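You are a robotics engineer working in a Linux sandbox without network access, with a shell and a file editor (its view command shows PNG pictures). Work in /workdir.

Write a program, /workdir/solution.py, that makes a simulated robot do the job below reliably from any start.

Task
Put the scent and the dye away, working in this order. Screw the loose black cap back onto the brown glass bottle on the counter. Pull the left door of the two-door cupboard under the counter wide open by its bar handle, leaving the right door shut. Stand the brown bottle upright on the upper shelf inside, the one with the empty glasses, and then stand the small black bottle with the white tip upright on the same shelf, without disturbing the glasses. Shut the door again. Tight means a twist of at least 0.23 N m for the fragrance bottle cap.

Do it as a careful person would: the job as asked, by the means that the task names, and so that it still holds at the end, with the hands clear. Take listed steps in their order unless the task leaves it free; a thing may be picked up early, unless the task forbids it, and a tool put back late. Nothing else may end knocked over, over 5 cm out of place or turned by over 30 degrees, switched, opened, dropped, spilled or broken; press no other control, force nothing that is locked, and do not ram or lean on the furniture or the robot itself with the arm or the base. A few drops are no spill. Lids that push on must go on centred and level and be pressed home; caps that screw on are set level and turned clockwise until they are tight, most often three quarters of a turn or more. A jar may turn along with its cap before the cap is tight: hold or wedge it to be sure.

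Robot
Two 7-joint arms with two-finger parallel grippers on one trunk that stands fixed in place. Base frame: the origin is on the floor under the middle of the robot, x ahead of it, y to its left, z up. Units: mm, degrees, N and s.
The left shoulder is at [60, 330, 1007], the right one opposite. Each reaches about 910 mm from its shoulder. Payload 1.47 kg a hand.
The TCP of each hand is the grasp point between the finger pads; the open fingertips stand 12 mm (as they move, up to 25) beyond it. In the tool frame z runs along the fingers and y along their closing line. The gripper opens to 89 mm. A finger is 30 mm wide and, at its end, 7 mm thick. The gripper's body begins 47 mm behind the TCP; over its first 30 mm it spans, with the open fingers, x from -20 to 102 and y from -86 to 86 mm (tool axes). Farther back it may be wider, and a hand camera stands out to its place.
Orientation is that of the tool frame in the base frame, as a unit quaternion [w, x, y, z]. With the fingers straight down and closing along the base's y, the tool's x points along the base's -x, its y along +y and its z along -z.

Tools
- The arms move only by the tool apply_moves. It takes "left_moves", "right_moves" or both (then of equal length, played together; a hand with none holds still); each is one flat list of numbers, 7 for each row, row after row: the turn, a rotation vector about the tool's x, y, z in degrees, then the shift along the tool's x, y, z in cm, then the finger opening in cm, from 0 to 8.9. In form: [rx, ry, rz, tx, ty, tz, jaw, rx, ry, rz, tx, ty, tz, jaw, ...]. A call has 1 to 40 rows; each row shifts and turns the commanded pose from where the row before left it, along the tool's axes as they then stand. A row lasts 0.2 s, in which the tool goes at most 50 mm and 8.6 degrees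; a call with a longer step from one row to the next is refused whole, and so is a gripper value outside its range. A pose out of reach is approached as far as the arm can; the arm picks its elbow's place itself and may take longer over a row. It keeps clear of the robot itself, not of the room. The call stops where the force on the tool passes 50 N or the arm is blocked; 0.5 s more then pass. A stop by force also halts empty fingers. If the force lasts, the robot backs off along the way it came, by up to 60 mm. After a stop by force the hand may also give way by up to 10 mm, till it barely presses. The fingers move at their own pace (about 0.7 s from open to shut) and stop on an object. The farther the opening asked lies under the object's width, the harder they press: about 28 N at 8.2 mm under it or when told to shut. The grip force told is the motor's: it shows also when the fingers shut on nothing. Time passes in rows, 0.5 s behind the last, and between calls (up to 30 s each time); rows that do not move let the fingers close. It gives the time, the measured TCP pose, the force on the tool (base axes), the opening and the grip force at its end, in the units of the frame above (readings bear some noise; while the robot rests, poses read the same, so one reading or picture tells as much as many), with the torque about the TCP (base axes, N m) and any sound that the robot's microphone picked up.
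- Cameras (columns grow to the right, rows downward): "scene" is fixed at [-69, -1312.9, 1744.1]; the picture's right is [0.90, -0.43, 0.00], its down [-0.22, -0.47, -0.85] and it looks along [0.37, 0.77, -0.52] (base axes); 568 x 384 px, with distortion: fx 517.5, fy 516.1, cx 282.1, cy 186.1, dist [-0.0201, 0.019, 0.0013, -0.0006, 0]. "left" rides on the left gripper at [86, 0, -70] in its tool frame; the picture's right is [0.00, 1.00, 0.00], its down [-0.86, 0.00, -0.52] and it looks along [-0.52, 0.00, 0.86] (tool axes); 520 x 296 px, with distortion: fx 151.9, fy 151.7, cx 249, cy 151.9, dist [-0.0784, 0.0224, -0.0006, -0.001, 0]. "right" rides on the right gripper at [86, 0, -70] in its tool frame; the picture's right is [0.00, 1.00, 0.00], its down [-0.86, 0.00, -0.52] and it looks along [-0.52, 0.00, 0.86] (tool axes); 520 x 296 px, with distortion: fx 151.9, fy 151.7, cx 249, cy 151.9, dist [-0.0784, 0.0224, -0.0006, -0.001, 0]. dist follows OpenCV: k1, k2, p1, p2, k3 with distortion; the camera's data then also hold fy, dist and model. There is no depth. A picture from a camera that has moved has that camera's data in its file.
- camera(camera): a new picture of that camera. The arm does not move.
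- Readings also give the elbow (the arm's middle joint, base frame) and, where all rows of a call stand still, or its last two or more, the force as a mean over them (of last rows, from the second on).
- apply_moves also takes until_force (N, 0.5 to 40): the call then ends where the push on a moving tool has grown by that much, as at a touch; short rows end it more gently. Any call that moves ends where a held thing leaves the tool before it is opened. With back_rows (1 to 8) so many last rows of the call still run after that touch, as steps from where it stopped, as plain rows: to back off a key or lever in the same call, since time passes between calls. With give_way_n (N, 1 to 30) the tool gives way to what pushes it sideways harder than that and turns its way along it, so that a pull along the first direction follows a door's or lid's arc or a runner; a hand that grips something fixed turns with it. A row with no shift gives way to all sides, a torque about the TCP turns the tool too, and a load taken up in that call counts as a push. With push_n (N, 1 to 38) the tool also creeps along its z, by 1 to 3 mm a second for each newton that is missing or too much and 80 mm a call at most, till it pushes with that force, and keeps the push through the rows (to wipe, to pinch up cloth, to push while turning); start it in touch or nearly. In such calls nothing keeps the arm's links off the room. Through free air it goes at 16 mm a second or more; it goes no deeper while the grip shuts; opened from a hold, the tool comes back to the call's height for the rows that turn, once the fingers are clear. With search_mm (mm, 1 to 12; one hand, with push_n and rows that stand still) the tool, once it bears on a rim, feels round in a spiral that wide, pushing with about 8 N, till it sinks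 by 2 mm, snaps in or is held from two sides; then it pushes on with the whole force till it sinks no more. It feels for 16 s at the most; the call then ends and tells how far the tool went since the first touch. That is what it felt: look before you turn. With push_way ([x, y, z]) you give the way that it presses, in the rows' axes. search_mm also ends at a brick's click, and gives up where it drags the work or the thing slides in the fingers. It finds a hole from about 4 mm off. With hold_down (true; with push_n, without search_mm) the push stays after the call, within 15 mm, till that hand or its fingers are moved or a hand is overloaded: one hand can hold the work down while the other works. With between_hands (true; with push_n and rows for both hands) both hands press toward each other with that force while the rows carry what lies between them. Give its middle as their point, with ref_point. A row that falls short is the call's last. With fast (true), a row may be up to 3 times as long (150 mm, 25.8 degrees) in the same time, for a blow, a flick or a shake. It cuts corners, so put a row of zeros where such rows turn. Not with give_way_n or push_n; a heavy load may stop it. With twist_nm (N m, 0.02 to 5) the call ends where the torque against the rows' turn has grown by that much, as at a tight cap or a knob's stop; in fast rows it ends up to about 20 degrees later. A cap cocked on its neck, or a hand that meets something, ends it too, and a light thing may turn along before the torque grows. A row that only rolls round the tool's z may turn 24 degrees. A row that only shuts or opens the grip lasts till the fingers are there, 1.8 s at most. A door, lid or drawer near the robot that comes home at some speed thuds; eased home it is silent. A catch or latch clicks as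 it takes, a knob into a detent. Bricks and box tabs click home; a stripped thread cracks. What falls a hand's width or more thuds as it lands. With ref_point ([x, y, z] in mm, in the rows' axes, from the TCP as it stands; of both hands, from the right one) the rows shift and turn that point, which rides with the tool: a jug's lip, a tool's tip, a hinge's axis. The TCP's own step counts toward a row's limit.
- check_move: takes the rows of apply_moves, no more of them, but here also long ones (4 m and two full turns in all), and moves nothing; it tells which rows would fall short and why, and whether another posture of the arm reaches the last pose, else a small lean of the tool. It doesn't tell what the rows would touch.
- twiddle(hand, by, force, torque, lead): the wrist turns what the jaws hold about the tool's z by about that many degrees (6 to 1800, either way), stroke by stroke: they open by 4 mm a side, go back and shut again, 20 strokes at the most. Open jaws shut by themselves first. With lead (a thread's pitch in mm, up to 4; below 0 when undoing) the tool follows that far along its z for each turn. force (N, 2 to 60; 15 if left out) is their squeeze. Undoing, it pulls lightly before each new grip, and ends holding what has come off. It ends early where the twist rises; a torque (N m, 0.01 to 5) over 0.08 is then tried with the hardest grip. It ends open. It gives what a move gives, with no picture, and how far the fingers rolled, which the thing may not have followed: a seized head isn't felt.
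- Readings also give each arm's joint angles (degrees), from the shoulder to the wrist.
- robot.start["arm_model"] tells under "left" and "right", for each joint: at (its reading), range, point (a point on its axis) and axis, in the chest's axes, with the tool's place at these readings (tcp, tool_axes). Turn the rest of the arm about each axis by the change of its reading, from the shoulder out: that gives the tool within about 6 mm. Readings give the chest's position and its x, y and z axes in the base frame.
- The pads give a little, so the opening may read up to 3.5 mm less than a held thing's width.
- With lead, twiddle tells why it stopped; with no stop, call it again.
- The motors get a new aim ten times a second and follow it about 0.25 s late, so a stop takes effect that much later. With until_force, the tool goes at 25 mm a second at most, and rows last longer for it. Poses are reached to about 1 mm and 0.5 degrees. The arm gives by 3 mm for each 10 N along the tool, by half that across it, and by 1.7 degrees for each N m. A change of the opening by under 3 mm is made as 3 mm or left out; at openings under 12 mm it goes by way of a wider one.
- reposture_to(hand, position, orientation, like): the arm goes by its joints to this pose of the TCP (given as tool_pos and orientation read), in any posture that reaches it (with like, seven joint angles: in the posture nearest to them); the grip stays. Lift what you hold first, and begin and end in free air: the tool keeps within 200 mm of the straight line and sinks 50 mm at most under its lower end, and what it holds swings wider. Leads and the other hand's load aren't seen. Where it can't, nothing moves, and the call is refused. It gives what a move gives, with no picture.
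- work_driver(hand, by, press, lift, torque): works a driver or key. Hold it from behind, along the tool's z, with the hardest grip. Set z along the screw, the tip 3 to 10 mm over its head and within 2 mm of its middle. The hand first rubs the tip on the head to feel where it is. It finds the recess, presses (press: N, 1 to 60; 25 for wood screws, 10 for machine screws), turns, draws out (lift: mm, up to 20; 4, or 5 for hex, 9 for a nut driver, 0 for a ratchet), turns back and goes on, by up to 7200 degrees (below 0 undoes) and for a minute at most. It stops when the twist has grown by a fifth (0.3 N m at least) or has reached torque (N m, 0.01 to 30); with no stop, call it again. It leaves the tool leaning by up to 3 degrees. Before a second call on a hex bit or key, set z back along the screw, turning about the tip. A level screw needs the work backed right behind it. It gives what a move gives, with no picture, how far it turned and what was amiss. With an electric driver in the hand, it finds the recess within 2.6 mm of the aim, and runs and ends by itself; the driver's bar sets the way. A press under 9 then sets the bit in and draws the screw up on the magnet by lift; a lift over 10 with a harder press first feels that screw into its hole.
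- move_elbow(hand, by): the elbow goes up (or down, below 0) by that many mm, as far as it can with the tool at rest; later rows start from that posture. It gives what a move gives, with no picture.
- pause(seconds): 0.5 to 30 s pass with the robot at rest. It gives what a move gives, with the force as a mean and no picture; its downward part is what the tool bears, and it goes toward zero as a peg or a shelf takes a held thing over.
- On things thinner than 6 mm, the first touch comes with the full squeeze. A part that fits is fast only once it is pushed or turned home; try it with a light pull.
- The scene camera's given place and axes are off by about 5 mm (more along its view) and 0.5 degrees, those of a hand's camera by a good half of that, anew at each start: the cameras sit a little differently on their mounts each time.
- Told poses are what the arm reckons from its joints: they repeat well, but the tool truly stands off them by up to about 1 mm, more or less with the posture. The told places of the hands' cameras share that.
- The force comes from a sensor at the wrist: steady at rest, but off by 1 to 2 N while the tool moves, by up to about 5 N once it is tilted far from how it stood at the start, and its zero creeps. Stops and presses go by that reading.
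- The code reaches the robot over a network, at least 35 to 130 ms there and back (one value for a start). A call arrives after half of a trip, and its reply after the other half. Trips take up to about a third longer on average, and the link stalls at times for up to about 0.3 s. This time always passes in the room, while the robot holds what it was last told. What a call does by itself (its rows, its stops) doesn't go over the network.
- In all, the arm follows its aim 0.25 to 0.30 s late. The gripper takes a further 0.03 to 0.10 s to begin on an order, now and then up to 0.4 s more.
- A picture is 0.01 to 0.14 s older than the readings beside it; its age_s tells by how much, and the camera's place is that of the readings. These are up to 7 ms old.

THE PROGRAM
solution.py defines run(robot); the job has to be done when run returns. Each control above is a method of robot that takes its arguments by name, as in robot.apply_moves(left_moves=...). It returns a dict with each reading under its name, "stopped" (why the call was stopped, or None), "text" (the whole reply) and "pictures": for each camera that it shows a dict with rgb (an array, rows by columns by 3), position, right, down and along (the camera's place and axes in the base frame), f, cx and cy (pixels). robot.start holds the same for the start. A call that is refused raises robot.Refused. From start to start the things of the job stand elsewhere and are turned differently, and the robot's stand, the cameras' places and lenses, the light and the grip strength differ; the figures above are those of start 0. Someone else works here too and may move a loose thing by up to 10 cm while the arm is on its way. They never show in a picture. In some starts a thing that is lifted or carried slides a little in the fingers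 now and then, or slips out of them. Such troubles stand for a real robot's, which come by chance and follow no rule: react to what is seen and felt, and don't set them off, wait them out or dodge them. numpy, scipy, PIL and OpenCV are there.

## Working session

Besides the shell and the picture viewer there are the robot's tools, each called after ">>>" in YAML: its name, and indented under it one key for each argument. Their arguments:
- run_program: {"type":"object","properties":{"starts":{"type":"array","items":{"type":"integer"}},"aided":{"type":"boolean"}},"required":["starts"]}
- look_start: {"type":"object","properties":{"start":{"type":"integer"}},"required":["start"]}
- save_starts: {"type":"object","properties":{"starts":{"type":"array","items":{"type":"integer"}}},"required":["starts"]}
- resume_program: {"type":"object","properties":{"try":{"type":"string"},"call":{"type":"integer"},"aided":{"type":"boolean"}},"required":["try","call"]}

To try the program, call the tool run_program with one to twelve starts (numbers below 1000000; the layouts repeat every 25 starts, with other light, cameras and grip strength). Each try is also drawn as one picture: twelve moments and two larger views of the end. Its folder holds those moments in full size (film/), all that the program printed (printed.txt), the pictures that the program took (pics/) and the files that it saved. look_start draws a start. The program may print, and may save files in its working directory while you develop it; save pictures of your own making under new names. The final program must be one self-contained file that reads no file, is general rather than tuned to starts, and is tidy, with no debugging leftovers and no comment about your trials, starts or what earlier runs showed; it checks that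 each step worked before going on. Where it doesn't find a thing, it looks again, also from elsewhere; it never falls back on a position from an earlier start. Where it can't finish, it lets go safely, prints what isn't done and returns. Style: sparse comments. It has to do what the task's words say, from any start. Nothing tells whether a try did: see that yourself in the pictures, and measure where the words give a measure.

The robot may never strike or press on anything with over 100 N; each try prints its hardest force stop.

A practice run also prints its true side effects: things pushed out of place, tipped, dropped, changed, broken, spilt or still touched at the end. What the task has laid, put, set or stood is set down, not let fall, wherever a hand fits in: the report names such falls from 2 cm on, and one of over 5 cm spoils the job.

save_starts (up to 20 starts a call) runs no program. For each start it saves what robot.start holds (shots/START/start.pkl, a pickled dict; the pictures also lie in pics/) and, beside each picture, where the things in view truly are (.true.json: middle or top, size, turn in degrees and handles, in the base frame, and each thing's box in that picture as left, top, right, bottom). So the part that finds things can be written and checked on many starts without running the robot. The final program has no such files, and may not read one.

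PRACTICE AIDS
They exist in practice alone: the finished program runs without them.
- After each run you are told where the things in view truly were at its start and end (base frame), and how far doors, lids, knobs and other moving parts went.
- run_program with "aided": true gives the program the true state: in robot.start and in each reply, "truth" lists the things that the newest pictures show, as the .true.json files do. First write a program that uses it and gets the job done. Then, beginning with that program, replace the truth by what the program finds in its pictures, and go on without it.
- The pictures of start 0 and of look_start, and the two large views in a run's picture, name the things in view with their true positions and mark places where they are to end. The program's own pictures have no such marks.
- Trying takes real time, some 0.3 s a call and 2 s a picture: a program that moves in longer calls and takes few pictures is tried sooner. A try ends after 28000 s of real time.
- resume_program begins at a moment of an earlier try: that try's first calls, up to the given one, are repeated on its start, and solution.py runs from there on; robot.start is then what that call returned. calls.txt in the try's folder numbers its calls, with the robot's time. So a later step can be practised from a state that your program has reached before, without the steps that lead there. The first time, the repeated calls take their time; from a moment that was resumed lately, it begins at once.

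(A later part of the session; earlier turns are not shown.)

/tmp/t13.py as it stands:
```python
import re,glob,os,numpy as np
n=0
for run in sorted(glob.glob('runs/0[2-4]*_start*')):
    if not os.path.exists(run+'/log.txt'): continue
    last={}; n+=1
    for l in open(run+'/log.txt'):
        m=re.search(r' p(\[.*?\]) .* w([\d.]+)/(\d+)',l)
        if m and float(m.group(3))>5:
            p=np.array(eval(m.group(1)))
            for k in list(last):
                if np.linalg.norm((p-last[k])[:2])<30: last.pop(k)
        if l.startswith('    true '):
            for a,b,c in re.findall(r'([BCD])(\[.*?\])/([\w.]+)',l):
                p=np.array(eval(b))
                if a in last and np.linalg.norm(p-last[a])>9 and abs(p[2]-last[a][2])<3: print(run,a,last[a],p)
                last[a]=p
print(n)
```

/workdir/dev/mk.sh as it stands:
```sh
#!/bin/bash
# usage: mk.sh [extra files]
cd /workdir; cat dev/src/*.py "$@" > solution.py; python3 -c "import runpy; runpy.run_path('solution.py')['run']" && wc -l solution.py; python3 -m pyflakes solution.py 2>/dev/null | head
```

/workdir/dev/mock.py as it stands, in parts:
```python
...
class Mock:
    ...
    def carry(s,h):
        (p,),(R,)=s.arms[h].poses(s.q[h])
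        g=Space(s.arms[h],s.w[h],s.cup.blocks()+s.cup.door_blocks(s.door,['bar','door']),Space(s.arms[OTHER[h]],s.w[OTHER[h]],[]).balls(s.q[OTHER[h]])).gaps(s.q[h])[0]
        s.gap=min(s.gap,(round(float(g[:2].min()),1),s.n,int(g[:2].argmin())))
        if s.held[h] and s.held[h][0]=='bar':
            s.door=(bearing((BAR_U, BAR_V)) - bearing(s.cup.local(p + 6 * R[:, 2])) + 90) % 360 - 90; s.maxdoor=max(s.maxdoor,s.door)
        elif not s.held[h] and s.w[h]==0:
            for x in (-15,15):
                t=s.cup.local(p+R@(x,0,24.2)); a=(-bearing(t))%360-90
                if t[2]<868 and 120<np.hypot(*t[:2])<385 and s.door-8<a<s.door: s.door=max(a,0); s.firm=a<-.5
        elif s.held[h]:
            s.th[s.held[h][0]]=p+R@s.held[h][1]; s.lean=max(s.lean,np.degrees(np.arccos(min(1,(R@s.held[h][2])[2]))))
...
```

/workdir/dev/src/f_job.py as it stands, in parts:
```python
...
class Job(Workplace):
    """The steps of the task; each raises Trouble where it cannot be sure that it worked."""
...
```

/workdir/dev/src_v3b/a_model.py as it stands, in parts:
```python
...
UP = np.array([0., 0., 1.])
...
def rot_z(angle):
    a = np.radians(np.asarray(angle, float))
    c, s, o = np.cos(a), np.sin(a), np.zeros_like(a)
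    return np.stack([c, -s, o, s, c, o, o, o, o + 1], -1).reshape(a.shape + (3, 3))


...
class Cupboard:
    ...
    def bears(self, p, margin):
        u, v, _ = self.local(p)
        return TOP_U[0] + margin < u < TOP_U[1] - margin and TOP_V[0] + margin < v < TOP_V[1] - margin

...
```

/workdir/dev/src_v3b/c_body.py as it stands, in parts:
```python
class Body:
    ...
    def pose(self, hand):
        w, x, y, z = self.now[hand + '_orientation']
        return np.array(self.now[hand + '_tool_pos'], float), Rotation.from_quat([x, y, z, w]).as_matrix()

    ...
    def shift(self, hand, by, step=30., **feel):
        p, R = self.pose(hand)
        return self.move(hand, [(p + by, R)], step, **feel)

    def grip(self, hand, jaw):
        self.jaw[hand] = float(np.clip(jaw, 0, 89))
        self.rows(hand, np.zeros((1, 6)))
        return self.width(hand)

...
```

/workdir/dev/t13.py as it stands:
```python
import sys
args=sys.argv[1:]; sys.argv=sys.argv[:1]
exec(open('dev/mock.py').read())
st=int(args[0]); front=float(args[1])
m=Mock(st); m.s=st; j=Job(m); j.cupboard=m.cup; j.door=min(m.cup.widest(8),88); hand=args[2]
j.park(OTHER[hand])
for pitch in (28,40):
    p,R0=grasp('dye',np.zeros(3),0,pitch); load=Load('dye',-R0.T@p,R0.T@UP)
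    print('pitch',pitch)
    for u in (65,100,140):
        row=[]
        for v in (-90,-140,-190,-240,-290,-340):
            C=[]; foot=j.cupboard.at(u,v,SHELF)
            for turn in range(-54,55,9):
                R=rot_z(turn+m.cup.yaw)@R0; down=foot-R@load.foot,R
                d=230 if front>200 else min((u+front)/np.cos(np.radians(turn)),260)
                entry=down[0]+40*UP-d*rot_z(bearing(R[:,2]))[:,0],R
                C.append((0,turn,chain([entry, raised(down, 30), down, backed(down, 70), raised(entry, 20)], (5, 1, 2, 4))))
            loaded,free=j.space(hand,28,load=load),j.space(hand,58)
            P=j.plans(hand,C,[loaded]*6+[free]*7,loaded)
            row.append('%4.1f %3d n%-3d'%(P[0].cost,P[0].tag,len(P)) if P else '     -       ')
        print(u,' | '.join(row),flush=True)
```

```bash
cd /workdir && sed -i 's/abs(p\[2\]-last\[a\]\[2\])<3/abs(p[2]-last[a][2])<3 and p[2]<965 and p[2]>900/' /tmp/t13.py && python3 /tmp/t13.py | head -20; dev/mk.sh dev/dbg.py; export OMP_NUM_THREADS=1 OPENBLAS_NUM_THREADS=1; (J=1 nohup python3 dev/mock.py 0 2 4 5 6 8 10 12 14 16 18 20 22 24 > /tmp/j1.txt 2>&1 &) ; (J=1 nohup python3 dev/mock.py 1 3 7 9 11 13 15 17 19 21 23 > /tmp/j2.txt 2>&1 &); sleep 570; cut -c1-260 /tmp/j1.txt /tmp/j2.txt
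```

```text
77
2121 solution.py
0 Done.  sim 216 calls 113 rep 7 pics 31 door 88/0 gap (7.9, 63, 1) lean 0 cpu 61 [0] fetch-bottle [69] to set the bottle down:5.3 [35] [31] [40] [20] [20]
2 Done.  sim 204 calls 104 rep 5 pics 26 door 88/0 gap (2.3, 44, 1) lean 0 cpu 54 [0] fetch-bottle [66] [27] [46] [23] [21] [21]
4 Done.  sim 208 calls 104 rep 5 pics 26 door 88/0 gap (5.4, 45, 1) lean 0 cpu 58 [0] fetch-bottle [66] [28] [47] [22] [23] [21]
5 Done.  sim 315 calls 154 rep 14 pics 32 door 82/0 gap (1.8, 152, 1) lean 3 cpu 106 [0] to set the bottle down:4.8 fetch-bottle fetch-cap [89] to the other hand:4.2 to set the bottle down:5.1 [42] [85] [54] [24] [20]
6 Done.  sim 226 calls 112 rep 9 pics 20 door 88/0 gap (5.4, 43, 1) lean 0 cpu 62 [0] fetch-cap [65] [28] [46] [24] [43] [20]
8 Done.  sim 243 calls 127 rep 12 pics 27 door 88/0 gap (3.4, 54, 1) lean 0 cpu 70 [0] fetch-bottle fetch-cap [87] [28] [49] [37] [21] [20]
10 Done.  sim 222 calls 116 rep 6 pics 27 door 71/0 gap (0.4, 113, 1) lean 0 cpu 80 [0] fetch-bottle fetch-cap [81] [24] [53] [20] to the dye:4.5 [23] [20]
12 Done.  sim 197 calls 95 rep 1 pics 20 door 88/0 gap (5.4, 43, 1) lean 0 cpu 73 [0] fetch-cap [64] [28] [38] [24] [22] [21]
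1 Done.  sim 219 calls 110 rep 8 pics 26 door 88/0 gap (5.4, 44, 1) lean 0 cpu 63 [0] fetch-bottle [68] [28] [46] [24] [33] [20]
3 Done.  sim 240 calls 119 rep 7 pics 27 door 88/0 gap (-22.8, 118, 0) lean 0 cpu 57 [0] fetch-bottle fetch-cap [81] [26] [47] [24] [23] [38]
7 Done.  sim 242 calls 113 rep 7 pics 26 door 71/0 gap (0.9, 45, 1) lean 0 cpu 62 [0] fetch-bottle [71] [25] [49] to the bottle:4.7 [30] to the dye:4.9 [47] [20]
9 Done.  sim 203 calls 101 rep 4 pics 26 door 88/0 gap (2.3, 44, 1) lean 0 cpu 73 [0] fetch-bottle [67] [28] [44] [23] [22] [21]
11 Done.  sim 222 calls 112 rep 9 pics 26 door 88/0 gap (2.3, 44, 1) lean 0 cpu 61 [0] fetch-bottle [67] [28] [53] [22] [31] [20]
13 Done.  sim 275 calls 130 rep 15 pics 26 door 71/0 gap (2.3, 44, 1) lean 0 cpu 63 [0] fetch-bottle [69] [26] [52] to the bottle:5.0 to set the bottle down:4.2 [74] to the dye:4.5 [34] [20]
15 Done.  sim 203 calls 98 rep 2 pics 26 door 88/0 gap (12.2, 95, 1) lean 0 cpu 67 [0] fetch-bottle [67] [28] [42] [23] [22] [21]
17 Done.  sim 224 calls 112 rep 7 pics 31 door 88/0 gap (2.3, 110, 1) lean 0 cpu 69 [0] to set the bottle down:4.3 fetch-bottle [68] to set the bottle down:5.4 [35] [39] to the bottle:4.8 [40] to the dye:4.8 [24] [19]
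```

```bash
cd /workdir && sleep 400; cut -c1-260 /tmp/j1.txt | tail -n 6; cut -c1-260 /tmp/j2.txt | tail -n 3; cat dev/src/b_plan.py
```

```text
14 Done.  sim 241 calls 121 rep 8 pics 27 door 88/0 gap (5.4, 54, 1) lean 0 cpu 61 [0] fetch-bottle fetch-cap [89] [28] [43] [23] [40] [18]
16 Done.  sim 234 calls 119 rep 9 pics 27 door 88/0 gap (5.3, 58, 1) lean 0 cpu 75 [0] fetch-bottle fetch-cap [92] [28] [50] [24] [20] [20]
18 Done.  sim 211 calls 107 rep 7 pics 26 door 88/0 gap (5.3, 44, 1) lean 0 cpu 77 [0] fetch-bottle [65] [28] [51] [22] [23] [21]
20 Done.  sim 236 calls 124 rep 11 pics 27 door 88/0 gap (5.4, 53, 1) lean 0 cpu 67 [0] fetch-bottle fetch-cap [78] [28] [53] [23] [32] [20]
22 Done.  sim 233 calls 121 rep 9 pics 27 door 88/0 gap (2.3, 53, 1) lean 0 cpu 56 [0] fetch-bottle fetch-cap [77] [23] [50] [23] [40] [20]
24 Done.  sim 237 calls 128 rep 13 pics 27 door 88/0 gap (2.4, 53, 1) lean 0 cpu 63 [0] fetch-bottle fetch-cap [79] [27] [54] [23] [34] [20]
19 Done.  sim 207 calls 103 rep 5 pics 20 door 88/0 gap (5.1, 43, 1) lean 0 cpu 67 [0] fetch-cap [67] [28] [46] [24] [21] [20]
21 Done.  sim 201 calls 104 rep 0 pics 27 door 82/0 gap (2.3, 53, 1) lean 0 cpu 68 [0] fetch-bottle fetch-cap [78] [25] [31] [22] [23] [21]
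23 Done.  sim 216 calls 113 rep 8 pics 26 door 71/0 gap (2.3, 44, 1) lean 0 cpu 71 [0] fetch-bottle [67] [26] [48] [20] [35] [19]


RNG = np.random.default_rng(1)
SEED_RANGE = np.radians([[-110, -60, -110, 30, -170, -80, -160], [110, 90, 110, 160, 170, 140, 160]])
JOINT_WEIGHT = np.array([1.5, 1.5, 1.2, 1.2, .8, .8, .5])
HOVER, CARRY, ARCHES = TOP + 165, 24., (0, TOP + 220, TOP + 450)


def hardship(arm, q, gaps):
    """Penalty terms per posture for nearness to things, to joint limits and to singularities."""
    return np.c_[np.exp(-gaps / (25, 15, 12)) * (1.5, 1, 1), np.exp(-arm.slack(q) / 12), 2 * np.exp(-arm.agility(q) / .05)]


def drive(spaces, P, R, q):
    """Take each posture along its tool path; gives the numbers, joints and hardship of those that stay clear."""
    arm = spaces[0].arm
    rows, Q, worst = np.arange(len(q)), q[:, None], np.zeros((len(q), 5))
    for t, space in enumerate(spaces):
        q, miss = arm.solve(Q[:, -1], P[rows, t], R[rows, t], 5)
        gaps = space.gaps(q)
        ok = (miss < 1) & (arm.slack(q) > 3) & (np.abs(q - Q[:, -1]).max(1) < .7) & (gaps.min(1) > 0)
        worst = np.maximum(worst, hardship(arm, q, gaps))
        rows, Q, worst = rows[ok], np.concatenate([Q, q[:, None]], 1)[ok], worst[ok]
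        if not len(rows):
            break
    return rows, Q[:, 1:], worst.sum(1)


def stacked(paths):
    return np.array([[p for p, _ in path] for path in paths]), np.array([[R for _, R in path] for path in paths])


def leads(p0, R0, p1, R1, height):
    """Tool paths from the poses p0, R0 to the poses p1, R1 that arch toward the height and are steep at the lower end."""
    f, p0, p1 = np.linspace(0, 1, 19)[1:, None], p0[:, None], p1[:, None]
    share = f + f * (1 - f) * np.clip((p0 - p1)[..., 2:] / 300, -1, 1) * (height > 0)
    share = share * share * (3 - 2 * share)
    arch = 3 * f * (1 - f) * ((1 - f) * np.maximum(height - p0[..., 2:], 0) + f * np.maximum(height - p1[..., 2:], 0))
    turns = Rotation.from_matrix(R1 @ np.swapaxes(R0, 1, 2)).as_rotvec()[:, None] * share
    return (p0 + (p1 - p0) * np.where(UP, f * f * (3 - 2 * f), share) + arch * UP,
            Rotation.from_rotvec(turns.reshape(-1, 3)).as_matrix().reshape(len(p1), -1, 3, 3) @ R0[:, None])


def onward_cost(spaces, paths, q, travel):
    """For each posture, the hardship of lifting off, going to its path and along it, if no other posture is needed."""
    (p0, R0), (P, R) = travel.arm.poses(q), stacked(paths)
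    X, M = leads(p0 + CARRY * UP, R0, P[:, 0], R[:, 0], ARCHES[1])
    rows, _, costs = drive([travel] * X.shape[1] + spaces, np.hstack([X, P]), np.hstack([M, R]), q)
    cost = np.full(len(q), np.inf)
    cost[rows] = costs
    return cost


def options(spaces, paths, extra, near, travel, tries=2400, keep=240):
    """Rank ways to run one of the tool paths (lists of poses, one space for each pose) from the posture near.

    Gives (cost, path number, joints along it, tool poses that lead there or None), cheapest first."""
    arm = spaces[0].arm
    P, R = stacked(paths)
    extra = np.broadcast_to(extra, len(paths))
    alive = np.flatnonzero(np.linalg.norm(P - 247 * R[..., 2] - arm.shoulder, axis=2).max(1) < 725)
    for t, space in enumerate(spaces):
        if len(alive):
            alive = alive[space.hand_gap(P[alive, t], R[alive, t]) > 0]
    if not len(alive):
        return []
    found = []

    def effort(q):
        return .15 * np.linalg.norm((q - near) * JOINT_WEIGHT, axis=-1)

    def add(q, which, surcharge, lead):
        rows, Q, cost = drive(spaces, P[which], R[which], q)
        found.extend((c + effort(way[0]) + extra[which[i]] + surcharge[i], which[i], way, lead(i))
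                     for c, i, way in zip(cost, rows, Q))

    which = np.resize(RNG.permutation(alive), min(tries, 60 * len(alive)))
    q, miss = arm.solve(RNG.uniform(*SEED_RANGE, (len(which), 7)), P[which, 0], R[which, 0], 18, 1e-3)
    ok = (miss < 3) & (arm.slack(q) > 3)
    q, which = q[ok], which[ok]
    if len(q):
        gaps = spaces[0].gaps(q)
        guess = hardship(arm, q, gaps).sum(1) + effort(q) + extra[which] + RNG.uniform(0, .7, len(q))
        order = [i for i in np.argsort(guess) if gaps[i].min() > 0]
        for first in range(0, len(order), keep):
            part = order[first:first + keep]
            add(q[part], which[part], np.full(len(part), 3. if travel.load else 1.), lambda i: None)
            if len(found) > keep // 3:
                break

    promise = extra + 20 + RNG.uniform(0, .5, len(paths))
    for cost, i, _, _ in found:
        promise[i] = min(promise[i], cost)
    which = alive[np.argsort(promise[alive])[:keep // 2]]
    for number, height in enumerate(ARCHES):
        X, M = leads(*arm.poses(near), P[which, 0], R[which, 0], height)
        rows, Q, cost = drive([travel] * X.shape[1], X, M, np.tile(near, (len(which), 1)))
        if len(rows):
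            add(Q[:, -1], which[rows], .3 * cost + number * (.7 if travel.load else .1), lambda i: list(zip(X[rows[i]], M[rows[i]])))
            which = np.delete(which, rows[cost < 1.5])
        if not len(which):
            break
    return sorted(found, key=lambda option: option[0])


def rehearse(space, q, poses):
    """The joints with which the arm runs along the poses from the posture q, or None if it would not stay clear."""
    arm, path = space.arm, [q]
    for p, R in spaced([[part[0] for part in arm.poses(q)]] + list(poses), 20, 6):
        q, miss = arm.solve(path[-1], p, R, 4)
        if miss[0] > 2:
            return None
        path.append(q[0])
    gaps = space.gaps(np.array(path))
    return path if (gaps > np.minimum(gaps[0] - 2, 0)).all() else None


def line(q0, q1, step=.05):
    return np.linspace(q0, q1, int(np.linalg.norm((q1 - q0) * JOINT_WEIGHT) / step) + 2)


def route(space, q0, q1, lean=28.):
    """A clear joint path from q0 to q1 that keeps a load upright, or None (two random trees, then short cuts)."""
    arm, load = space.arm, space.load
    ends = np.array([q0, q1])
    end_gaps = space.gaps(ends)
    if load:
        lean = max(lean, load.lean(arm.poses(ends)[1]).max() + 3)

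    def apart(a, b):
        return np.linalg.norm((a[:, None] - b) * JOINT_WEIGHT, axis=2)

    def clear(q):
        need = np.minimum(wanted, (np.minimum(end_gaps, wanted) - 2 + 40 * apart(q, ends)[..., None]).min(1))
        ok = (space.gaps(q) > need).all(1) & (arm.slack(q) > min(2, arm.slack(ends).min() - .5))
        return ok & (load.lean(arm.poses(q)[1]) < lean) if load else ok

    def levelled(q):
        p, R = arm.poses(q)
        return arm.solve(q, p, load.levelled(R), 4, 1e-2)[0]

    def grown(tree, goals):
        nearest = apart(goals, tree[0]).argmin(1)
        way = goals - tree[0][nearest]
        way *= .06 / np.maximum(np.linalg.norm(way * JOINT_WEIGHT, axis=1, keepdims=True), .36)
        steps = tree[0][nearest, None] + way[:, None] * np.arange(1, 7)[:, None]
        free = np.cumprod(clear(steps.reshape(-1, 7)).reshape(-1, 6), 1).sum(1)
        return np.vstack([tree[0], steps[free > 1, free[free > 1] - 1]]), np.r_[tree[1], nearest[free > 1]]

    def branch(tree, i):
        return [tree[0][i]] + (branch(tree, tree[1][i]) if i else [])

    def shortened(path):
        for _ in range(60):
            i, j = np.sort(RNG.choice(len(path), 2, replace=False))
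            cut = line(path[i], path[j])
            if len(cut) < j - i and clear(cut).all():
                path = np.vstack([path[:i], cut, path[j + 1:]])
        return path

    for wanted, rounds in ((22, 14), (10, 30)):
        trees, tried = [(ends[:1], [0]), (ends[1:], [0])], set()
        for _ in range(rounds):
            distance = apart(trees[0][0], trees[1][0])
            pairs = [(i, distance[i].argmin()) for i in np.argsort(distance.min(1))]
            for i, j in [pair for pair in pairs if pair not in tried][:3]:
                tried.add((i, j))
                if clear(line(trees[0][0][i], trees[1][0][j])).all():
                    stops = branch(trees[0], i)[::-1] + branch(trees[1], j)
                    return shortened(np.vstack([q0] + [line(a, b)[1:] for a, b in zip(stops, stops[1:])]))
            nodes = np.vstack([tree[0] for tree in trees])
            goals = nodes[RNG.integers(len(nodes), size=30)] + RNG.normal(0, .5, (30, 7)) * RNG.uniform(.2, 1.3, (30, 1))
            trees = [grown(tree, levelled(goals) if load else goals) for tree in trees]
    return None
```

```bash
cd /workdir && sed -n 60,292p dev/src/a_model.py
```

```text
    """Rotation vectors (base axes, radians) that take R0 to R1."""
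    E = R1 @ np.swapaxes(R0, -1, -2)
    v = np.stack([E[..., 2, 1] - E[..., 1, 2], E[..., 0, 2] - E[..., 2, 0], E[..., 1, 0] - E[..., 0, 1]], -1) / 2
    s = np.linalg.norm(v, axis=-1, keepdims=True)
    return v * np.arctan2(s, (np.trace(E, axis1=-2, axis2=-1)[..., None] - 1) / 2) / np.maximum(s, 1e-12)


def between(a, b, n):
    """n poses from just after pose a up to pose b."""
    w = Rotation.from_matrix(b[1] @ a[1].T).as_rotvec()
    return [(a[0] + (b[0] - a[0]) * f, Rotation.from_rotvec(w * f).as_matrix() @ a[1]) for f in np.arange(1, n + 1) / n]


def spaced(poses, step, turn):
    """Poses along the given ones, from after the first on, with steps no longer than given."""
    out = []
    for a, b in zip(poses, poses[1:]):
        out += between(a, b, int(span(a, b, step, turn)) + 1)
    return out


def span(a, b, step, turn):
    return max(np.linalg.norm(b[0] - a[0]) / step, np.degrees(Rotation.from_matrix(b[1] @ a[1].T).magnitude()) / turn)


def thinned(poses):
    """The poses after the first, without those that one row can skip."""
    out = poses[:1]
    for pose, after in zip(poses[1:], poses[2:]):
        if span(out[-1], after, 45, 7) >= 1:
            out.append(pose)
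    return out[1:] + poses[-1:]


def tip_reach(jaw):
    """How far the fingertips stand beyond the TCP."""
    return np.sqrt(55. ** 2 - ((jaw - 18) / 2) ** 2) - 30


def finger_balls(jaw):
    tip, half = tip_reach(jaw), jaw / 2
    side = [(x, half + dy, tip - dz, 7) for x in (-8, 8) for dy, dz in ((3, 7), (4, 19), (6, 31))]
    side += [(0, half + 13, tip - 46, 13), (0, half + 28, tip - 62, 13), (0, half / 2 + 36, -74, 12)]
    return np.array(side + [(x, -y, z, r) for x, y, z, r in side])


def block(centre, yaw, half, z, radius=0., handle=False):
    """An upright box with rounded sides. The fingers may touch a handle."""
    return centre[0], centre[1], np.cos(np.radians(yaw)), np.sin(np.radians(yaw)), *half, *z, radius, handle


def post(foot, radius, height):
    return block(foot, 0, (0, 0), (foot[2], foot[2] + height), radius)


def distance_to(X, blocks):
    x, y, z = np.ascontiguousarray(np.moveaxis(X, -1, 0), np.float32)
    best = np.full(x.shape, 1e8, np.float32)
    for cx, cy, c, s, hx, hy, z0, z1, radius, _ in np.array(blocks, np.float32):
        dx, dy = x - cx, y - cy
        a, b = np.maximum(np.abs(dx * c + dy * s) - hx, 0), np.maximum(np.abs(dy * c - dx * s) - hy, 0)
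        flat = np.maximum(np.sqrt(a * a + b * b) - radius, 0)
        best = np.minimum(best, flat ** 2 + np.maximum(np.maximum(z0 - z, z - z1), 0) ** 2)
    return np.sqrt(best)


class Cupboard:
    """The counter with its cupboard, placed by the left door's hinge and its inward direction."""

    def __init__(self, x, y, yaw):
        self.hinge, self.yaw = np.array([x, y, 0.]), yaw

    def at(self, u, v, z, door=0.):
        return self.hinge + np.stack(np.broadcast_arrays(u, v, z), -1) @ rot_z(self.yaw - door).T

    def local(self, p):
        return (p - self.hinge) @ rot_z(self.yaw)

    def bears(self, p, margin):
        u, v, _ = self.local(p)
        return TOP_U[0] + margin < u < TOP_U[1] - margin and TOP_V[0] + margin < v < TOP_V[1] - margin

    def box(self, u, v, z, door=0., handle=False):
        return block(self.at(np.mean(u), np.mean(v), 0, door), self.yaw - door,
                     (np.ptp(u) / 2, np.ptp(v) / 2), z, 0., handle)

    def door_blocks(self, door, touch=()):
        return [self.box((0, DOOR_THICK), (-DOOR_WIDTH, 0), (150, 868), door, 'door' in touch),
                self.box((BAR_U - 6, 0), (BAR_V - 6, BAR_V + 6), BAR_Z, door, 'bar' in touch)]

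    def blocks(self):
        """All that stands fixed: furniture, glasses, walls and the robot's platform."""
        return [self.box(TOP_U, TOP_V, (TOP - TOP_THICK - 2, TOP)),
                self.box((DOOR_THICK, 590), (-20, 515), (0, 870)), self.box((-44, 20), (50, 515), (0, 830)),
                self.box((0, 590), (-785, -DOOR_WIDTH), (0, 870)),
                self.box((BAR_U - 6, 0), (RIGHT_BAR_V - 6, RIGHT_BAR_V + 6), BAR_Z),
                self.box((30, 590), (-400, 0), (0, SHELF)), self.box((20, 590), (-400, 0), (848, 870)),
                self.box((215, 590), (-400, 0), (SHELF, SHELF + 100)),
                self.box((590, 900), (-2000, 900), (0, 2500)), self.box((-2000, 900), (515, 900), (0, 2500)),
                self.box((330, 590), TOP_V, (1230, 1650)), self.box((-2000, 900), (-2000, -1100), (0, 1050)),
                block((np.mean(DECK_X), 0), 0, (np.ptp(DECK_X) / 2, DECK_Y[1]), (665, DECK + 5), 8),
                post((0, 0, 0), 110, 700), post((-100, 0, DECK), 45, 1000)]

    def widest(self, gap):
        """How far the door opens before it comes within gap of the robot's platform."""
        for door in np.arange(0, 94.1, .25):
            edge = self.at(np.array([0, DOOR_THICK, BAR_U - 6]), np.array([-DOOR_WIDTH, -DOOR_WIDTH, BAR_V]), 0, door)
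            if ((edge[:, 0] < DECK_X[1] + gap) & (np.abs(edge[:, 1]) < DECK_Y[1] + gap)).any():
                break
        return door


class Arm:
    """Batch kinematics (joints in radians) and hull of one arm."""

    def __init__(self, model, chest):
        P, A = np.array(model['point'], float), np.array(model['axis'], float)
        A /= np.linalg.norm(A, axis=1)[:, None]
        tcp, T = np.array(model['tcp'], float), np.array(model['tool_axes'], float).T
        for i in range(7):
            R = Rotation.from_rotvec(-np.radians(model['at'][i]) * A[i]).as_matrix()
            P[i + 1:], A[i + 1:] = (P[i + 1:] - P[i]) @ R.T + P[i], A[i + 1:] @ R.T
            tcp, T = R @ (tcp - P[i]) + P[i], R @ T
        self.points, self.axes = np.vstack([P, tcp]) + chest, A
        self.tool = Rotation.from_matrix(T).as_matrix()
        self.skew = np.array([np.cross(np.eye(3), a) for a in A])
        self.low, self.high = np.radians(np.array(model['range']).T)
        self.high[3] = np.radians(TIGHTEST_ELBOW)
        self.shoulder = self.points[0]
        self.hull = [[] for _ in range(7)]
        for link, a, b, r in HULL:
            for x in np.linspace(a, b, int(np.ceil(np.linalg.norm(np.subtract(a, b)) / r)) + 1):
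                self.hull[link].append([*(x + self.shoulder - self.points[link]), r + ARM_MARGIN])

    def frames(self, q):
        q = np.atleast_2d(q)
        o, R = np.empty((len(q), 8, 3)), np.empty((len(q), 8, 3, 3))
        M, x = np.eye(3), self.shoulder
        for i, K in enumerate(self.skew):
            a = q[:, i, None, None]
            M = M @ (np.eye(3) + np.sin(a) * K + (1 - np.cos(a)) * (K @ K))
            o[:, i], R[:, i] = x, M
            x = x + M @ (self.points[i + 1] - self.points[i])
        o[:, 7], R[:, 7] = x, M @ self.tool
        return o, R

    def poses(self, q):
        o, R = self.frames(q)
        return o[:, 7], R[:, 7]

    def jacobian(self, q):
        o, R = self.frames(q)
        w = np.einsum('nijk,ik->nij', R[:, :7], self.axes)
        return o[:, 7], R[:, 7], np.concatenate([np.cross(w, o[:, 7:] - o[:, :7]) / 300, w], 2)

    def solve(self, q, p, R, rounds, damping=1e-4):
        """Least joint motion to the poses, as the arm itself moves; gives joints and the miss in mm."""
        q = np.atleast_2d(q)
        for i in range(rounds + 1):
            x, M, J = self.jacobian(q)
            miss = np.concatenate([(p - x) / 300, turn_between(M, R)], 1)
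            if i == rounds or np.abs(miss).max() < 2e-4:
                return q, np.linalg.norm(miss, axis=1) * 300
            d = (J @ np.linalg.solve(np.swapaxes(J, 1, 2) @ J + damping * np.eye(6), miss[..., None]))[..., 0]
            q = np.clip(q + d / np.maximum(1, np.abs(d).max(1, keepdims=True) / .6), self.low, self.high)

    def agility(self, q):
        J = self.jacobian(q)[2]
        return np.sqrt(np.abs(np.linalg.eigvalsh(np.swapaxes(J, 1, 2) @ J)[:, 0]))

    def slack(self, q):
        return np.degrees(np.minimum(q - self.low, self.high - q).min(-1))


class Space:
    """One arm with its jaw opening and load among blocks and the other arm's balls."""

    def __init__(self, arm, jaw, blocks, other=None, load=None):
        self.arm, self.other, self.load = arm, other, load
        self.fixed, self.handles = [b for b in blocks if not b[-1]], [b for b in blocks if b[-1]]
        fingers = finger_balls(jaw)
        self.hand = np.vstack([np.array(PALM) + (0, 0, 0, PALM_MARGIN), fingers] + ([load.balls()] if load else []))
        self.parts = [np.array(h) for h in arm.hull] + [self.hand]
        self.link = np.concatenate([[i] * len(part) for i, part in enumerate(self.parts)])
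        self.radius = np.concatenate([part[:, 3] for part in self.parts])
        self.first_palm = len(self.link) - len(self.hand)
        self.first_finger = self.first_palm + len(PALM)

    def centres(self, q):
        o, R = self.arm.frames(q)
        return np.concatenate([o[:, i, None] + part[:, :3] @ np.swapaxes(R[:, i], 1, 2)
                               for i, part in enumerate(self.parts)], 1)

    def balls(self, q):
        return np.c_[self.centres(q)[0], self.radius]

    def outer_gaps(self, X, first):
        """Gaps of the balls from number first on, with centres X, to all that is not this arm."""
        d = distance_to(X, self.fixed)
        if self.handles:
            n = self.first_finger - first
            d[:, :n] = np.minimum(d[:, :n], distance_to(X[:, :n], self.handles))
        if self.other is not None:
            B = self.other.astype(np.float32)
            flat = X.reshape(-1, 3).astype(np.float32)
            near = ((flat > (B[:, :3] - B[:, 3:]).min(0) - 130) & (flat < (B[:, :3] + B[:, 3:]).max(0) + 130)).all(1)
            x = flat[near]
            square = (x * x).sum(1)[:, None] - 2 * x @ B[:, :3].T + (B[:, :3] ** 2).sum(1)
            apart = np.full(len(flat), 1e3, np.float32)
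            apart[near] = (np.sqrt(np.abs(square)) - B[:, 3]).min(1)
            d = np.minimum(d, apart.reshape(d.shape))
        return d - self.radius[first:]

    def hand_gap(self, p, R):
        return self.outer_gaps(p[:, None] + self.hand[:, :3] @ np.swapaxes(R, 1, 2), self.first_palm).min(1)

    def gaps(self, q):
        """Smallest gap of links, palm and fingers with load, for each posture."""
        X = self.centres(q)
        first = np.argmax(self.link == 1)
        d = self.outer_gaps(X[:, first:], first)
        out = np.minimum.reduceat(d, [0, self.first_palm - first, self.first_finger - first], 1)
        X = X.astype(np.float32)
        pairs = [(self.link == link, link - 3, ARM_MARGIN) for link in range(4, 8)] + [(self.link >= 5, 0, -2 * ARM_MARGIN)]
        for a, below, spare in pairs:
            b = self.link <= below
            A, B = X[:, a], X[:, b]
            square = (A * A).sum(2)[:, :, None] - 2 * A @ np.swapaxes(B, 1, 2) + (B * B).sum(2)[:, None]
            own = (np.sqrt(np.abs(square)) - self.radius[a, None] - self.radius[b]).min((1, 2))
            out[:, 0] = np.minimum(out[:, 0], own + spare)
        return out
```

```bash
cd /workdir && sed -i 's/^        s.gap=min(s.gap,(round(float(g\[:2\].min()),1),s.n,int(g\[:2\].argmin())))/&\n        if g[:2].min()<-8 and VERB:\n            sp=Space(s.arms[h],s.w[h],[]); X=sp.centres(s.q[h]); bl=s.cup.blocks()+s.cup.door_blocks(s.door); dd=np.array([distance_to(X,[b])[0]-sp.radius for b in bl])[:,8:]; k,i=np.unravel_index(dd.argmin(),dd.shape); print("   HIT",s.n,g.round(),"block",k,"link",sp.link[8+i],dd.min().round(),np.degrees(s.q[h]).round())/' dev/mock.py && export OMP_NUM_THREADS=1 OPENBLAS_NUM_THREADS=1 && V=1 J=1 python3 dev/mock.py 1 3 2>&1 | tail -n 12 | cut -c1-220
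```

```text
   left to hold the bottle n10 cost 2.0 lead True dt 5 tag [-85.  13.  42.] q [  44.   22.  -30.   96.   97.   70. -112.] #53
   left to park the left hand n329 cost 0.5 lead True dt 4 tag  q [  40.  -37.  -23.   96.  -15.  117. -116.] #64
   right to the handle n65 cost 2.4 lead False dt 25 tag [  0.   1. 180.  42.  88. 819.   0.] q [ 51.   1. -16. 138. -94.  25. -61.] #76
   right to the bottle n315 cost 2.0 lead True dt 6 tag [-50.  20.] q [ 76.  10. -38. 111. -67.  76. 116.] #87
   right to set the bottle down n141 cost 2.5 lead True dt 5 tag [698.   4. 520.] q [ 73.  77. -22.  83. -77.  50. 155.] #92
   right to the dye n162 cost 3.7 lead True dt 6 tag [24. 28.] q [ 43.  39. -14.  74. -29.   7.  40.] #98
   right to set the dye down n53 cost 3.2 lead True dt 5 tag [698.  84. 520.] q [ 88.  86. -45.  83. -49.  23. 139.] #103
   right to park the right hand n326 cost 0.8 lead True dt 6 tag  q [ 82. -52. -31.  93. -31. 130. 131.] #109
   left to the door n103 cost 2.4 lead False dt 20 tag [  30    1  180   70   15 -200] q [  35.   29.  -64.  125. -124.  -60. -134.] #115
   HIT 118 [-23.  70.  56.] block 14 link 3 -23.0 [112.  73. -66. 117. -23.  33. -60.]
Done.
3  sim 240 calls 119 rep 7 pics 27 door 88/0 gap (-22.8, 118, 0) lean 0 cpu 69 [0] fetch-bottle fetch-cap [81] [26] [47] [24] [23] [38]
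```

```bash
cd /workdir && cat > dev/x_move.py <<'E'


_XR = np.random.default_rng()
def _shift(self, name, why):
    if name not in self.things: return
    for _ in range(50):
        f = self.things[name] + rot_z(_XR.uniform(0, 360))[:, 0] * _XR.uniform(55, 100)
        if self.cupboard.bears(f, 22) and all(np.linalg.norm(f - g) > 70 for m, g in self.things.items() if m != name):
            print('X shift', why, name, (f - self.things[name]).round()); self.things[name] = f; return
_s0, _stow0, _seat0 = Job.survey, Job.stow, Job.seat
def _s1(self, pictures=None):
    _s0(self, pictures)
    if pictures:
        for name in ('bottle', 'cap'): _shift(self, name, 'survey')
def _stow1(self, name):
    if not self.setbacks: _shift(self, name, 'stow')
    return _stow0(self, name)
def _seat1(self, hand, base, R, idle):
    if not getattr(self, 'xdone', 0):
        self.xdone = 1
        off = _XR.choice([0., 2.5])
        self.body.shift(hand, np.r_[off, 0, 0])
        self.body.shift(hand, -30 * UP, 2.2, until_force=3.)
        print('X release at', self.body.pose(hand)[0], off)
        self.body.grip(hand, 48); self.body.shift(hand, 25 * UP); self.body.grip(hand, 0)
    return _seat0(self, hand, base, R, idle)
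Job.survey, Job.stow, Job.seat = _s1, _stow1, _seat1
E
dev/mk.sh dev/dbg.py dev/x_move.py
```

```text
2148 solution.py
```

>>> run_program:
  starts: [125,127,131,134,143,147]
  aided: true

```text
start 125: the program ran to its end; ended at 618 s after 270 calls; force stops 0; side effects: dye red tipped; picture: runs/045_start125/film.png
truly, at the start (base frame, mm): lemon fragrance bottle middle [742.0, -156.0, 960.0], turned 164.0 degrees; left wax counter cupboard door middle [582.0, -64.0, 510.0], turned to 0.0 degrees (shut 0.0, open 94.0); dye bottle middle [605.0, -20.0, 954.0], turned -90.0 degrees; dropper cap middle [605.0, -20.0, 989.0], turned -90.0 degrees
truly, at the end (base frame, mm): lemon fragrance bottle middle [648.0, 15.0, 569.0], turned -119.0 degrees; left wax counter cupboard door middle [381.0, 113.0, 510.0], turned to 87.8 degrees (shut 0.0, open 94.0); dye bottle middle [568.0, -542.0, 923.0], turned 125.0 degrees; soy wax slab middle [853.0, 406.0, 964.0], turned -93.0 degrees; soy wax slab middle [853.0, 406.0, 928.0], turned -82.0 degrees; top wax counter drawer middle [781.0, 374.0, 779.0], slid to 0.0 (shut 0.0, open 475.0); dropper cap middle [538.0, -559.0, 921.0], turned 125.0 degrees
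truly, parts that move: left wax counter cupboard door turns from 0 (shut) to 94 (open) degrees: 0 at the start, 0 to 87.8 on the way, 87.8 at the end; right wax counter cupboard door turns from 0 (shut) to 94 (open) degrees: 0 at the start, 0 to 0 on the way, 0 at the end; second wax counter drawer slides from 0 (shut) to 475 (open) mm: 0 at the start, 0 to 0 on the way, 0 at the end; third wax counter drawer slides from 0 (shut) to 475 (open) mm: 0 at the start, 0 to 0 on the way, 0 at the end; top wax counter drawer slides from 0 (shut) to 475 (open) mm: 0 at the start, 0 to 0 on the way, 0 at the end
X shift survey bottle [-66.  13.   0.]
X shift survey cap [-82.  46.   0.]
X release at [ 652.9 -122.4 1037.8] 0.0
Trouble: the cap slipped out of the fingers.
Trouble: the cap was not found.
X shift stow bottle [ 63. -37.   0.]
X shift stow dye [-5. 64.  0.]
Trouble: the dye is not where it was.
Trouble: the dye was not found.
Trouble: the dye was not found.
Trouble: the dye was not found.
Trouble: the dye was not found.
Trouble: no way was found to the dye.
Trouble: the dye is not where it was.
Trouble: the left arm was stopped (stopped (left hand): the arm was blocked; the commanded pose is now the measured one).
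Trouble: the dye is not where it was.
Not done: shelving the dye, shutting the door.

start 127: the program ran to its end; ended at 581 s after 279 calls; force stops 0; side effects: none; picture: runs/045_start127/film.png
truly, at the start (base frame, mm): lemon fragrance bottle middle [565.0, 49.0, 960.0], turned 38.0 degrees; left wax counter cupboard door middle [582.0, 36.0, 510.0], turned to 0.0 degrees (shut 0.0, open 94.0); dye bottle middle [717.0, 80.0, 954.0], turned -90.0 degrees; fragrance bottle cap middle [660.0, -170.0, 919.0], turned -90.0 degrees
truly, at the end (base frame, mm): left wax counter cupboard door middle [582.0, 36.0, 510.0], turned to -0.0 degrees (shut 0.0, open 94.0); dye bottle middle [648.0, 76.0, 564.0], turned -107.0 degrees; dropper cap middle [648.0, 76.0, 599.0], turned -107.0 degrees
truly, parts that move: left wax counter cupboard door turns from 0 (shut) to 94 (open) degrees: 0 at the start, 0 to 88.3 on the way, -0 at the end; right wax counter cupboard door turns from 0 (shut) to 94 (open) degrees: 0 at the start, 0 to 0 on the way, 0 at the end; top wax counter drawer slides from 0 (shut) to 475 (open) mm: 0 at the start, 0 to 0 on the way, 0 at the end; third wax counter drawer slides from 0 (shut) to 475 (open) mm: 0 at the start, 0 to 0 on the way, 0 at the end; second wax counter drawer slides from 0 (shut) to 475 (open) mm: 0 at the start, 0 to 0 on the way, 0 at the end
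X shift survey bottle [60. 23.  0.]
X shift survey cap [ 16. -95.   0.]
X release at [ 609.8  -27.1 1038.4] 2.5
Trouble: the cap slipped out of the fingers.
Trouble: the cap was not found.
Trouble: the cap did not sink onto the neck.
X shift stow bottle [ 18. -52.   0.]
X shift stow dye [87. 37.  0.]
Done.

start 131: the program ran to its end; ended at 494 s after 214 calls; force stops 0; side effects: none; picture: runs/045_start131/film.png
truly, at the start (base frame, mm): lemon fragrance bottle middle [645.0, -240.0, 960.0], turned -165.0 degrees; left wax counter cupboard door middle [632.0, -14.0, 510.0], turned to 0.0 degrees (shut 0.0, open 94.0); dye bottle middle [710.0, -163.0, 954.0], turned -90.0 degrees
truly, at the end (base frame, mm): lemon fragrance bottle middle [702.0, -131.0, 569.0], turned -148.0 degrees; left wax counter cupboard door middle [632.0, -14.0, 510.0], turned to -0.0 degrees (shut 0.0, open 94.0); dye bottle middle [701.0, -10.0, 564.0], turned -75.0 degrees; fragrance bottle cap middle [702.0, -131.0, 615.0], turned -40.0 degrees; dropper cap middle [701.0, -10.0, 599.0], turned -75.0 degrees
truly, parts that move: left wax counter cupboard door turns from 0 (shut) to 94 (open) degrees: 0 at the start, 0 to 87.4 on the way, -0 at the end; right wax counter cupboard door turns from 0 (shut) to 94 (open) degrees: 0 at the start, 0 to 0 on the way, 0 at the end
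X shift survey bottle [-33.  59.   0.]
X shift survey cap [  4. -88.   0.]
Trouble: the bottle kept moving.
X release at [ 622.9  -46.7 1038.6] 0.0
Trouble: the cap slipped out of the fingers.
Trouble: the cap was not found.
X shift stow bottle [ 69. -27.   0.]
X shift stow dye [-88.  19.   0.]
Done.

start 134: the program ran to its end; ended at 495 s after 195 calls; force stops 0; side effects: none; picture: runs/045_start134/film.png
truly, at the start (base frame, mm): lemon fragrance bottle middle [722.0, -126.0, 960.0], turned 33.0 degrees; left wax counter cupboard door middle [582.0, 36.0, 510.0], turned to 0.0 degrees (shut 0.0, open 94.0); dye bottle middle [611.0, 80.0, 954.0], turned -90.0 degrees; dropper cap middle [611.0, 80.0, 989.0], turned -90.0 degrees; fragrance bottle cap middle [660.0, -170.0, 919.0], turned -90.0 degrees
truly, at the end (base frame, mm): lemon fragrance bottle middle [648.0, -86.0, 569.0], turned -4.0 degrees; left wax counter cupboard door middle [582.0, 36.0, 510.0], turned to -0.0 degrees (shut 0.0, open 94.0); dye bottle middle [650.0, -7.0, 564.0], turned -116.0 degrees
truly, parts that move: left wax counter cupboard door turns from 0 (shut) to 94 (open) degrees: 0 at the start, 0 to 88 on the way, -0 at the end; right wax counter cupboard door turns from 0 (shut) to 94 (open) degrees: 0 at the start, 0 to 0 on the way, 0 at the end; top wax counter drawer slides from 0 (shut) to 475 (open) mm: 0 at the start, 0 to 0 on the way, 0 at the end
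X shift survey bottle [ 24. -62.   0.]
X shift survey cap [-91.  24.   0.]
X release at [ 576.8 -281.1 1034.9] 2.5
Trouble: the cap slipped out of the fingers.
X shift stow bottle [ 31. -79.   0.]
X shift stow dye [28. 89.  0.]
Trouble: the dye is not where it was.
Done.

start 143: the program ran to its end; ended at 840 s after 403 calls; force stops 0; side effects: none; picture: runs/045_start143/film.png
truly, at the start (base frame, mm): lemon fragrance bottle middle [736.0, -106.0, 960.0], turned -160.0 degrees; left wax counter cupboard door middle [632.0, 36.0, 510.0], turned to 0.0 degrees (shut 0.0, open 94.0); dye bottle middle [759.0, 80.0, 954.0], turned -90.0 degrees
truly, at the end (base frame, mm): lemon fragrance bottle middle [697.0, 75.0, 569.0], turned 72.0 degrees; left wax counter cupboard door middle [632.0, 36.0, 510.0], turned to -0.0 degrees (shut 0.0, open 94.0); dye bottle middle [696.0, -45.0, 564.0], turned -120.0 degrees; fragrance bottle cap middle [697.0, 75.0, 615.0], turned 115.0 degrees; dropper cap middle [696.0, -45.0, 599.0], turned -120.0 degrees
truly, parts that move: left wax counter cupboard door turns from 0 (shut) to 94 (open) degrees: 0 at the start, 0 to 87.6 on the way, -0 at the end; right wax counter cupboard door turns from 0 (shut) to 94 (open) degrees: 0 at the start, 0 to 0 on the way, 0 at the end; second wax counter drawer slides from 0 (shut) to 475 (open) mm: 0 at the start, 0 to 0 on the way, 0 at the end; third wax counter drawer slides from 0 (shut) to 475 (open) mm: 0 at the start, 0 to 0 on the way, 0 at the end; top wax counter drawer slides from 0 (shut) to 475 (open) mm: 0 at the start, 0 to 0 on the way, 0 at the end
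X shift survey bottle [-95.  -9.   0.]
X shift survey cap [-24. -94.   0.]
Trouble: no way was found to the bottle.
X release at [ 691.  -319.8 1037.6] 2.5
Trouble: the cap slipped out of the fingers.
Trouble: the cap was not found.
Trouble: the cap was not gripped (opening 31.7 mm).
Trouble: the cap was not found.
Trouble: the cap was not gripped (opening 32.5 mm).
Trouble: the cap was not found.
Trouble: the cap was not gripped (opening 31.7 mm).
Trouble: the cap was not found.
X shift stow bottle [ 56. -80.   0.]
X shift stow dye [-25. -50.   0.]
Done.

start 147: the program ran to its end; ended at 538 s after 261 calls; force stops 0; side effects: none; picture: runs/045_start147/film.png
truly, at the start (base frame, mm): lemon fragrance bottle middle [656.0, -84.0, 960.0], turned 147.0 degrees; left wax counter cupboard door middle [582.0, -64.0, 510.0], turned to 0.0 degrees (shut 0.0, open 94.0); dye bottle middle [553.0, -20.0, 954.0], turned -90.0 degrees; dropper cap middle [553.0, -20.0, 989.0], turned -90.0 degrees
truly, at the end (base frame, mm): lemon fragrance bottle middle [677.0, 16.0, 569.0], turned -140.0 degrees; left wax counter cupboard door middle [582.0, -64.0, 510.0], turned to -0.0 degrees (shut 0.0, open 94.0); dye bottle middle [648.0, -103.0, 564.0], turned -80.0 degrees; fragrance bottle cap middle [677.0, 16.0, 615.0], turned 6.0 degrees; dropper cap middle [648.0, -103.0, 599.0], turned -80.0 degrees
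truly, parts that move: left wax counter cupboard door turns from 0 (shut) to 94 (open) degrees: 0 at the start, 0 to 87.8 on the way, -0 at the end; right wax counter cupboard door turns from 0 (shut) to 94 (open) degrees: 0 at the start, 0 to 0 on the way, 0 at the end; second wax counter drawer slides from 0 (shut) to 475 (open) mm: 0 at the start, 0 to 0 on the way, 0 at the end; third wax counter drawer slides from 0 (shut) to 475 (open) mm: 0 at the start, 0 to 0 on the way, 0 at the end; top wax counter drawer slides from 0 (shut) to 475 (open) mm: 0 at the start, 0 to 0 on the way, 0 at the end
X shift survey bottle [ 60. -45.   0.]
X shift survey cap [-45.  54.   0.]
X release at [ 638.9 -104.4 1037.6] 2.5
Trouble: the cap slipped out of the fingers.
Trouble: the cap was not found.
Trouble: the cap was not gripped (opening 31.0 mm).
Trouble: the cap was not found.
X shift stow bottle [11. 55.  0.]
X shift stow dye [ 5. 91.  0.]
Done.
```

```bash
cd /workdir && n=$(grep -n "X shift stow dye" runs/045_start125/log.txt | cut -d: -f1); sed -n "$n,\$p" runs/045_start125/log.txt | grep -v "^   fit" | cut -c1-175 | sed -n 1,50p
```

```text
X shift stow dye [-5. 64.  0.]
   #174 t400.3 apply_ r16  p[542.3, 67.4, 1075.4] F[-2.7, -2.0, -4.3] T[0.28, -0.69, 0.14] w57.6/0 
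  > right to the dye n293 cost 2.8 lead True tag [17. 20.] q [  -5.    3.   49.  119. -108.   27.  118.] dev 4.7
    true r B[648, 15, 569]/0 D[568, -542, 923]/92
   #176 t402.4 apply_ r2  p[497.1, 53.8, 1112.4] F[-2.8, -2.4, -4.0] T[0.29, -0.66, 0.18] w57.6/0 
    true r B[648, 15, 569]/0 D[568, -542, 923]/92
   look 177 dye {'dye': [613.7, 89.0], 'bottle': [647.4, 14.9]}
   look 177 dye {'dye': [613.7, 89.0], 'bottle': [647.4, 14.9]}
Trouble: the dye is not where it was.
    true s B[648, 15, 569]/0 D[568, -542, 923]/92
    true l B[648, 15, 569]/0 D[568, -542, 923]/92
    true r B[648, 15, 569]/0 D[568, -542, 923]/92
   #181 t410.5 apply_ r28  p[463.2, -211.9, 1179.1] F[-1.3, -0.4, -1.2] T[0.06, -0.23, 0.0] w88.8/0 
  > right to look over the counter n215 cost 0.5 lead True tag  q [ -2. -22.  14. 108.   6.  79. 145.] dev 2.0
    true r B[648, 15, 569]/0 D[568, -542, 923]/92
    true s B[648, 15, 569]/0 D[568, -542, 923]/92
   #184 t415.1 apply_ l10  p[390.7, 71.1, 1177.7] F[-0.1, -0.9, -0.1] T[0.13, -0.02, 0.04] w88.8/0 
  > left to look over the counter n223 cost 0.2 lead True tag  q [ 34. -21.   3. 108.   1.  78.  -1.] dev 1.8
    true l B[648, 15, 569]/0 D[568, -542, 923]/92
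    true s B[648, 15, 569]/0 D[568, -542, 923]/92
   #187 t422.8 apply_ r28  p[635.7, -161.4, 1176.0] F[-1.9, -0.7, -2.4] T[0.13, -0.42, 0.01] w88.8/0 
  > right to look over the counter n164 cost 0.4 lead True tag  q [ 7.  2.  9. 91. -1. 56.  0.] dev 0.9
    true r B[648, 15, 569]/0 D[568, -542, 923]/92
    true s B[648, 15, 569]/0 D[568, -542, 923]/92
   #190 t426.6 apply_ l5  p[532.2, -39.9, 1176.0] F[0.1, -0.6, -0.3] T[0.08, -0.01, 0.07] w88.8/0 
  > left to look over the counter n168 cost 0.4 lead True tag  q [33.  2.  6. 91. -0. 56.  0.] dev 0.7
    true l B[648, 15, 569]/0 D[568, -542, 923]/92
    true s B[648, 15, 569]/0 D[568, -542, 923]/92
   survey (array([572.1, 129.4,   0. ]), 0.1) {'bottle': [647.4, 14.9]}
   #193 t432.9 apply_ r12  p[309.9, -371.2, 1246.2] F[-0.3, 0.5, -0.7] T[-0.09, -0.04, -0.02] w88.8/0 
  > right to park the right hand n345 cost 0.4 lead True tag  q [  2. -31.  -6.  97.  -3. 114. -44.] dev 0.4
   #194 t436.5 apply_ l7  p[578.0, 87.2, 1086.9] F[-0.3, -0.7, 0.1] T[0.12, -0.03, 0.09] w58.0/0 
  > left to the dye n278 cost 0.2 lead True tag  q [ 27.  -2.   3. 110. -20.  46.  40.] dev 0.5
    true l B[648, 15, 569]/0 D[568, -542, 923]/92
   #196 t444.8 apply_ l3  p[479.6, 95.7, 1085.6] F[-0.9, -0.1, -0.4] T[0.08, -0.11, 0.04] w58.0/0 
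  > left to the dye n284 cost 0.2 lead True tag  q [ 28. -15.  10. 121. -26.  57.  64.] dev 2.6
    true l B[648, 15, 569]/0 D[568, -542, 923]/92
Trouble: the dye was not found.
Trouble: the dye was not found.
    true s B[648, 15, 569]/0 D[568, -542, 923]/92
    true l B[648, 15, 569]/0 D[568, -542, 923]/92
    true r B[648, 15, 569]/0 D[568, -542, 923]/92
   #201 t448.4 apply_ r7  p[462.2, -212.0, 1176.7] F[-1.7, -0.8, -2.4] T[0.14, -0.38, 0.03] w88.8/0 
  > right to look over the counter n229 cost 0.3 lead True tag  q [ -0. -33.  12. 124.  10.  60.  -8.] dev 0.3
    true r B[648, 15, 569]/0 D[568, -542, 923]/92
    true s B[648, 15, 569]/0 D[568, -542, 923]/92
   #204 t453.0 apply_ l12  p[390.5, 71.1, 1177.3] F[-0.1, -0.7, 0.1] T[0.1, -0.02, 0.08] w88.8/0 
  > left to look over the counter n194 cost 0.3 lead True tag  q [ 50. -33.  -8. 124.  -8.  59.   6.] dev 0.9
    true l B[648, 15, 569]/0 D[568, -542, 923]/92
    true s B[648, 15, 569]/0 D[568, -542, 923]/92
```

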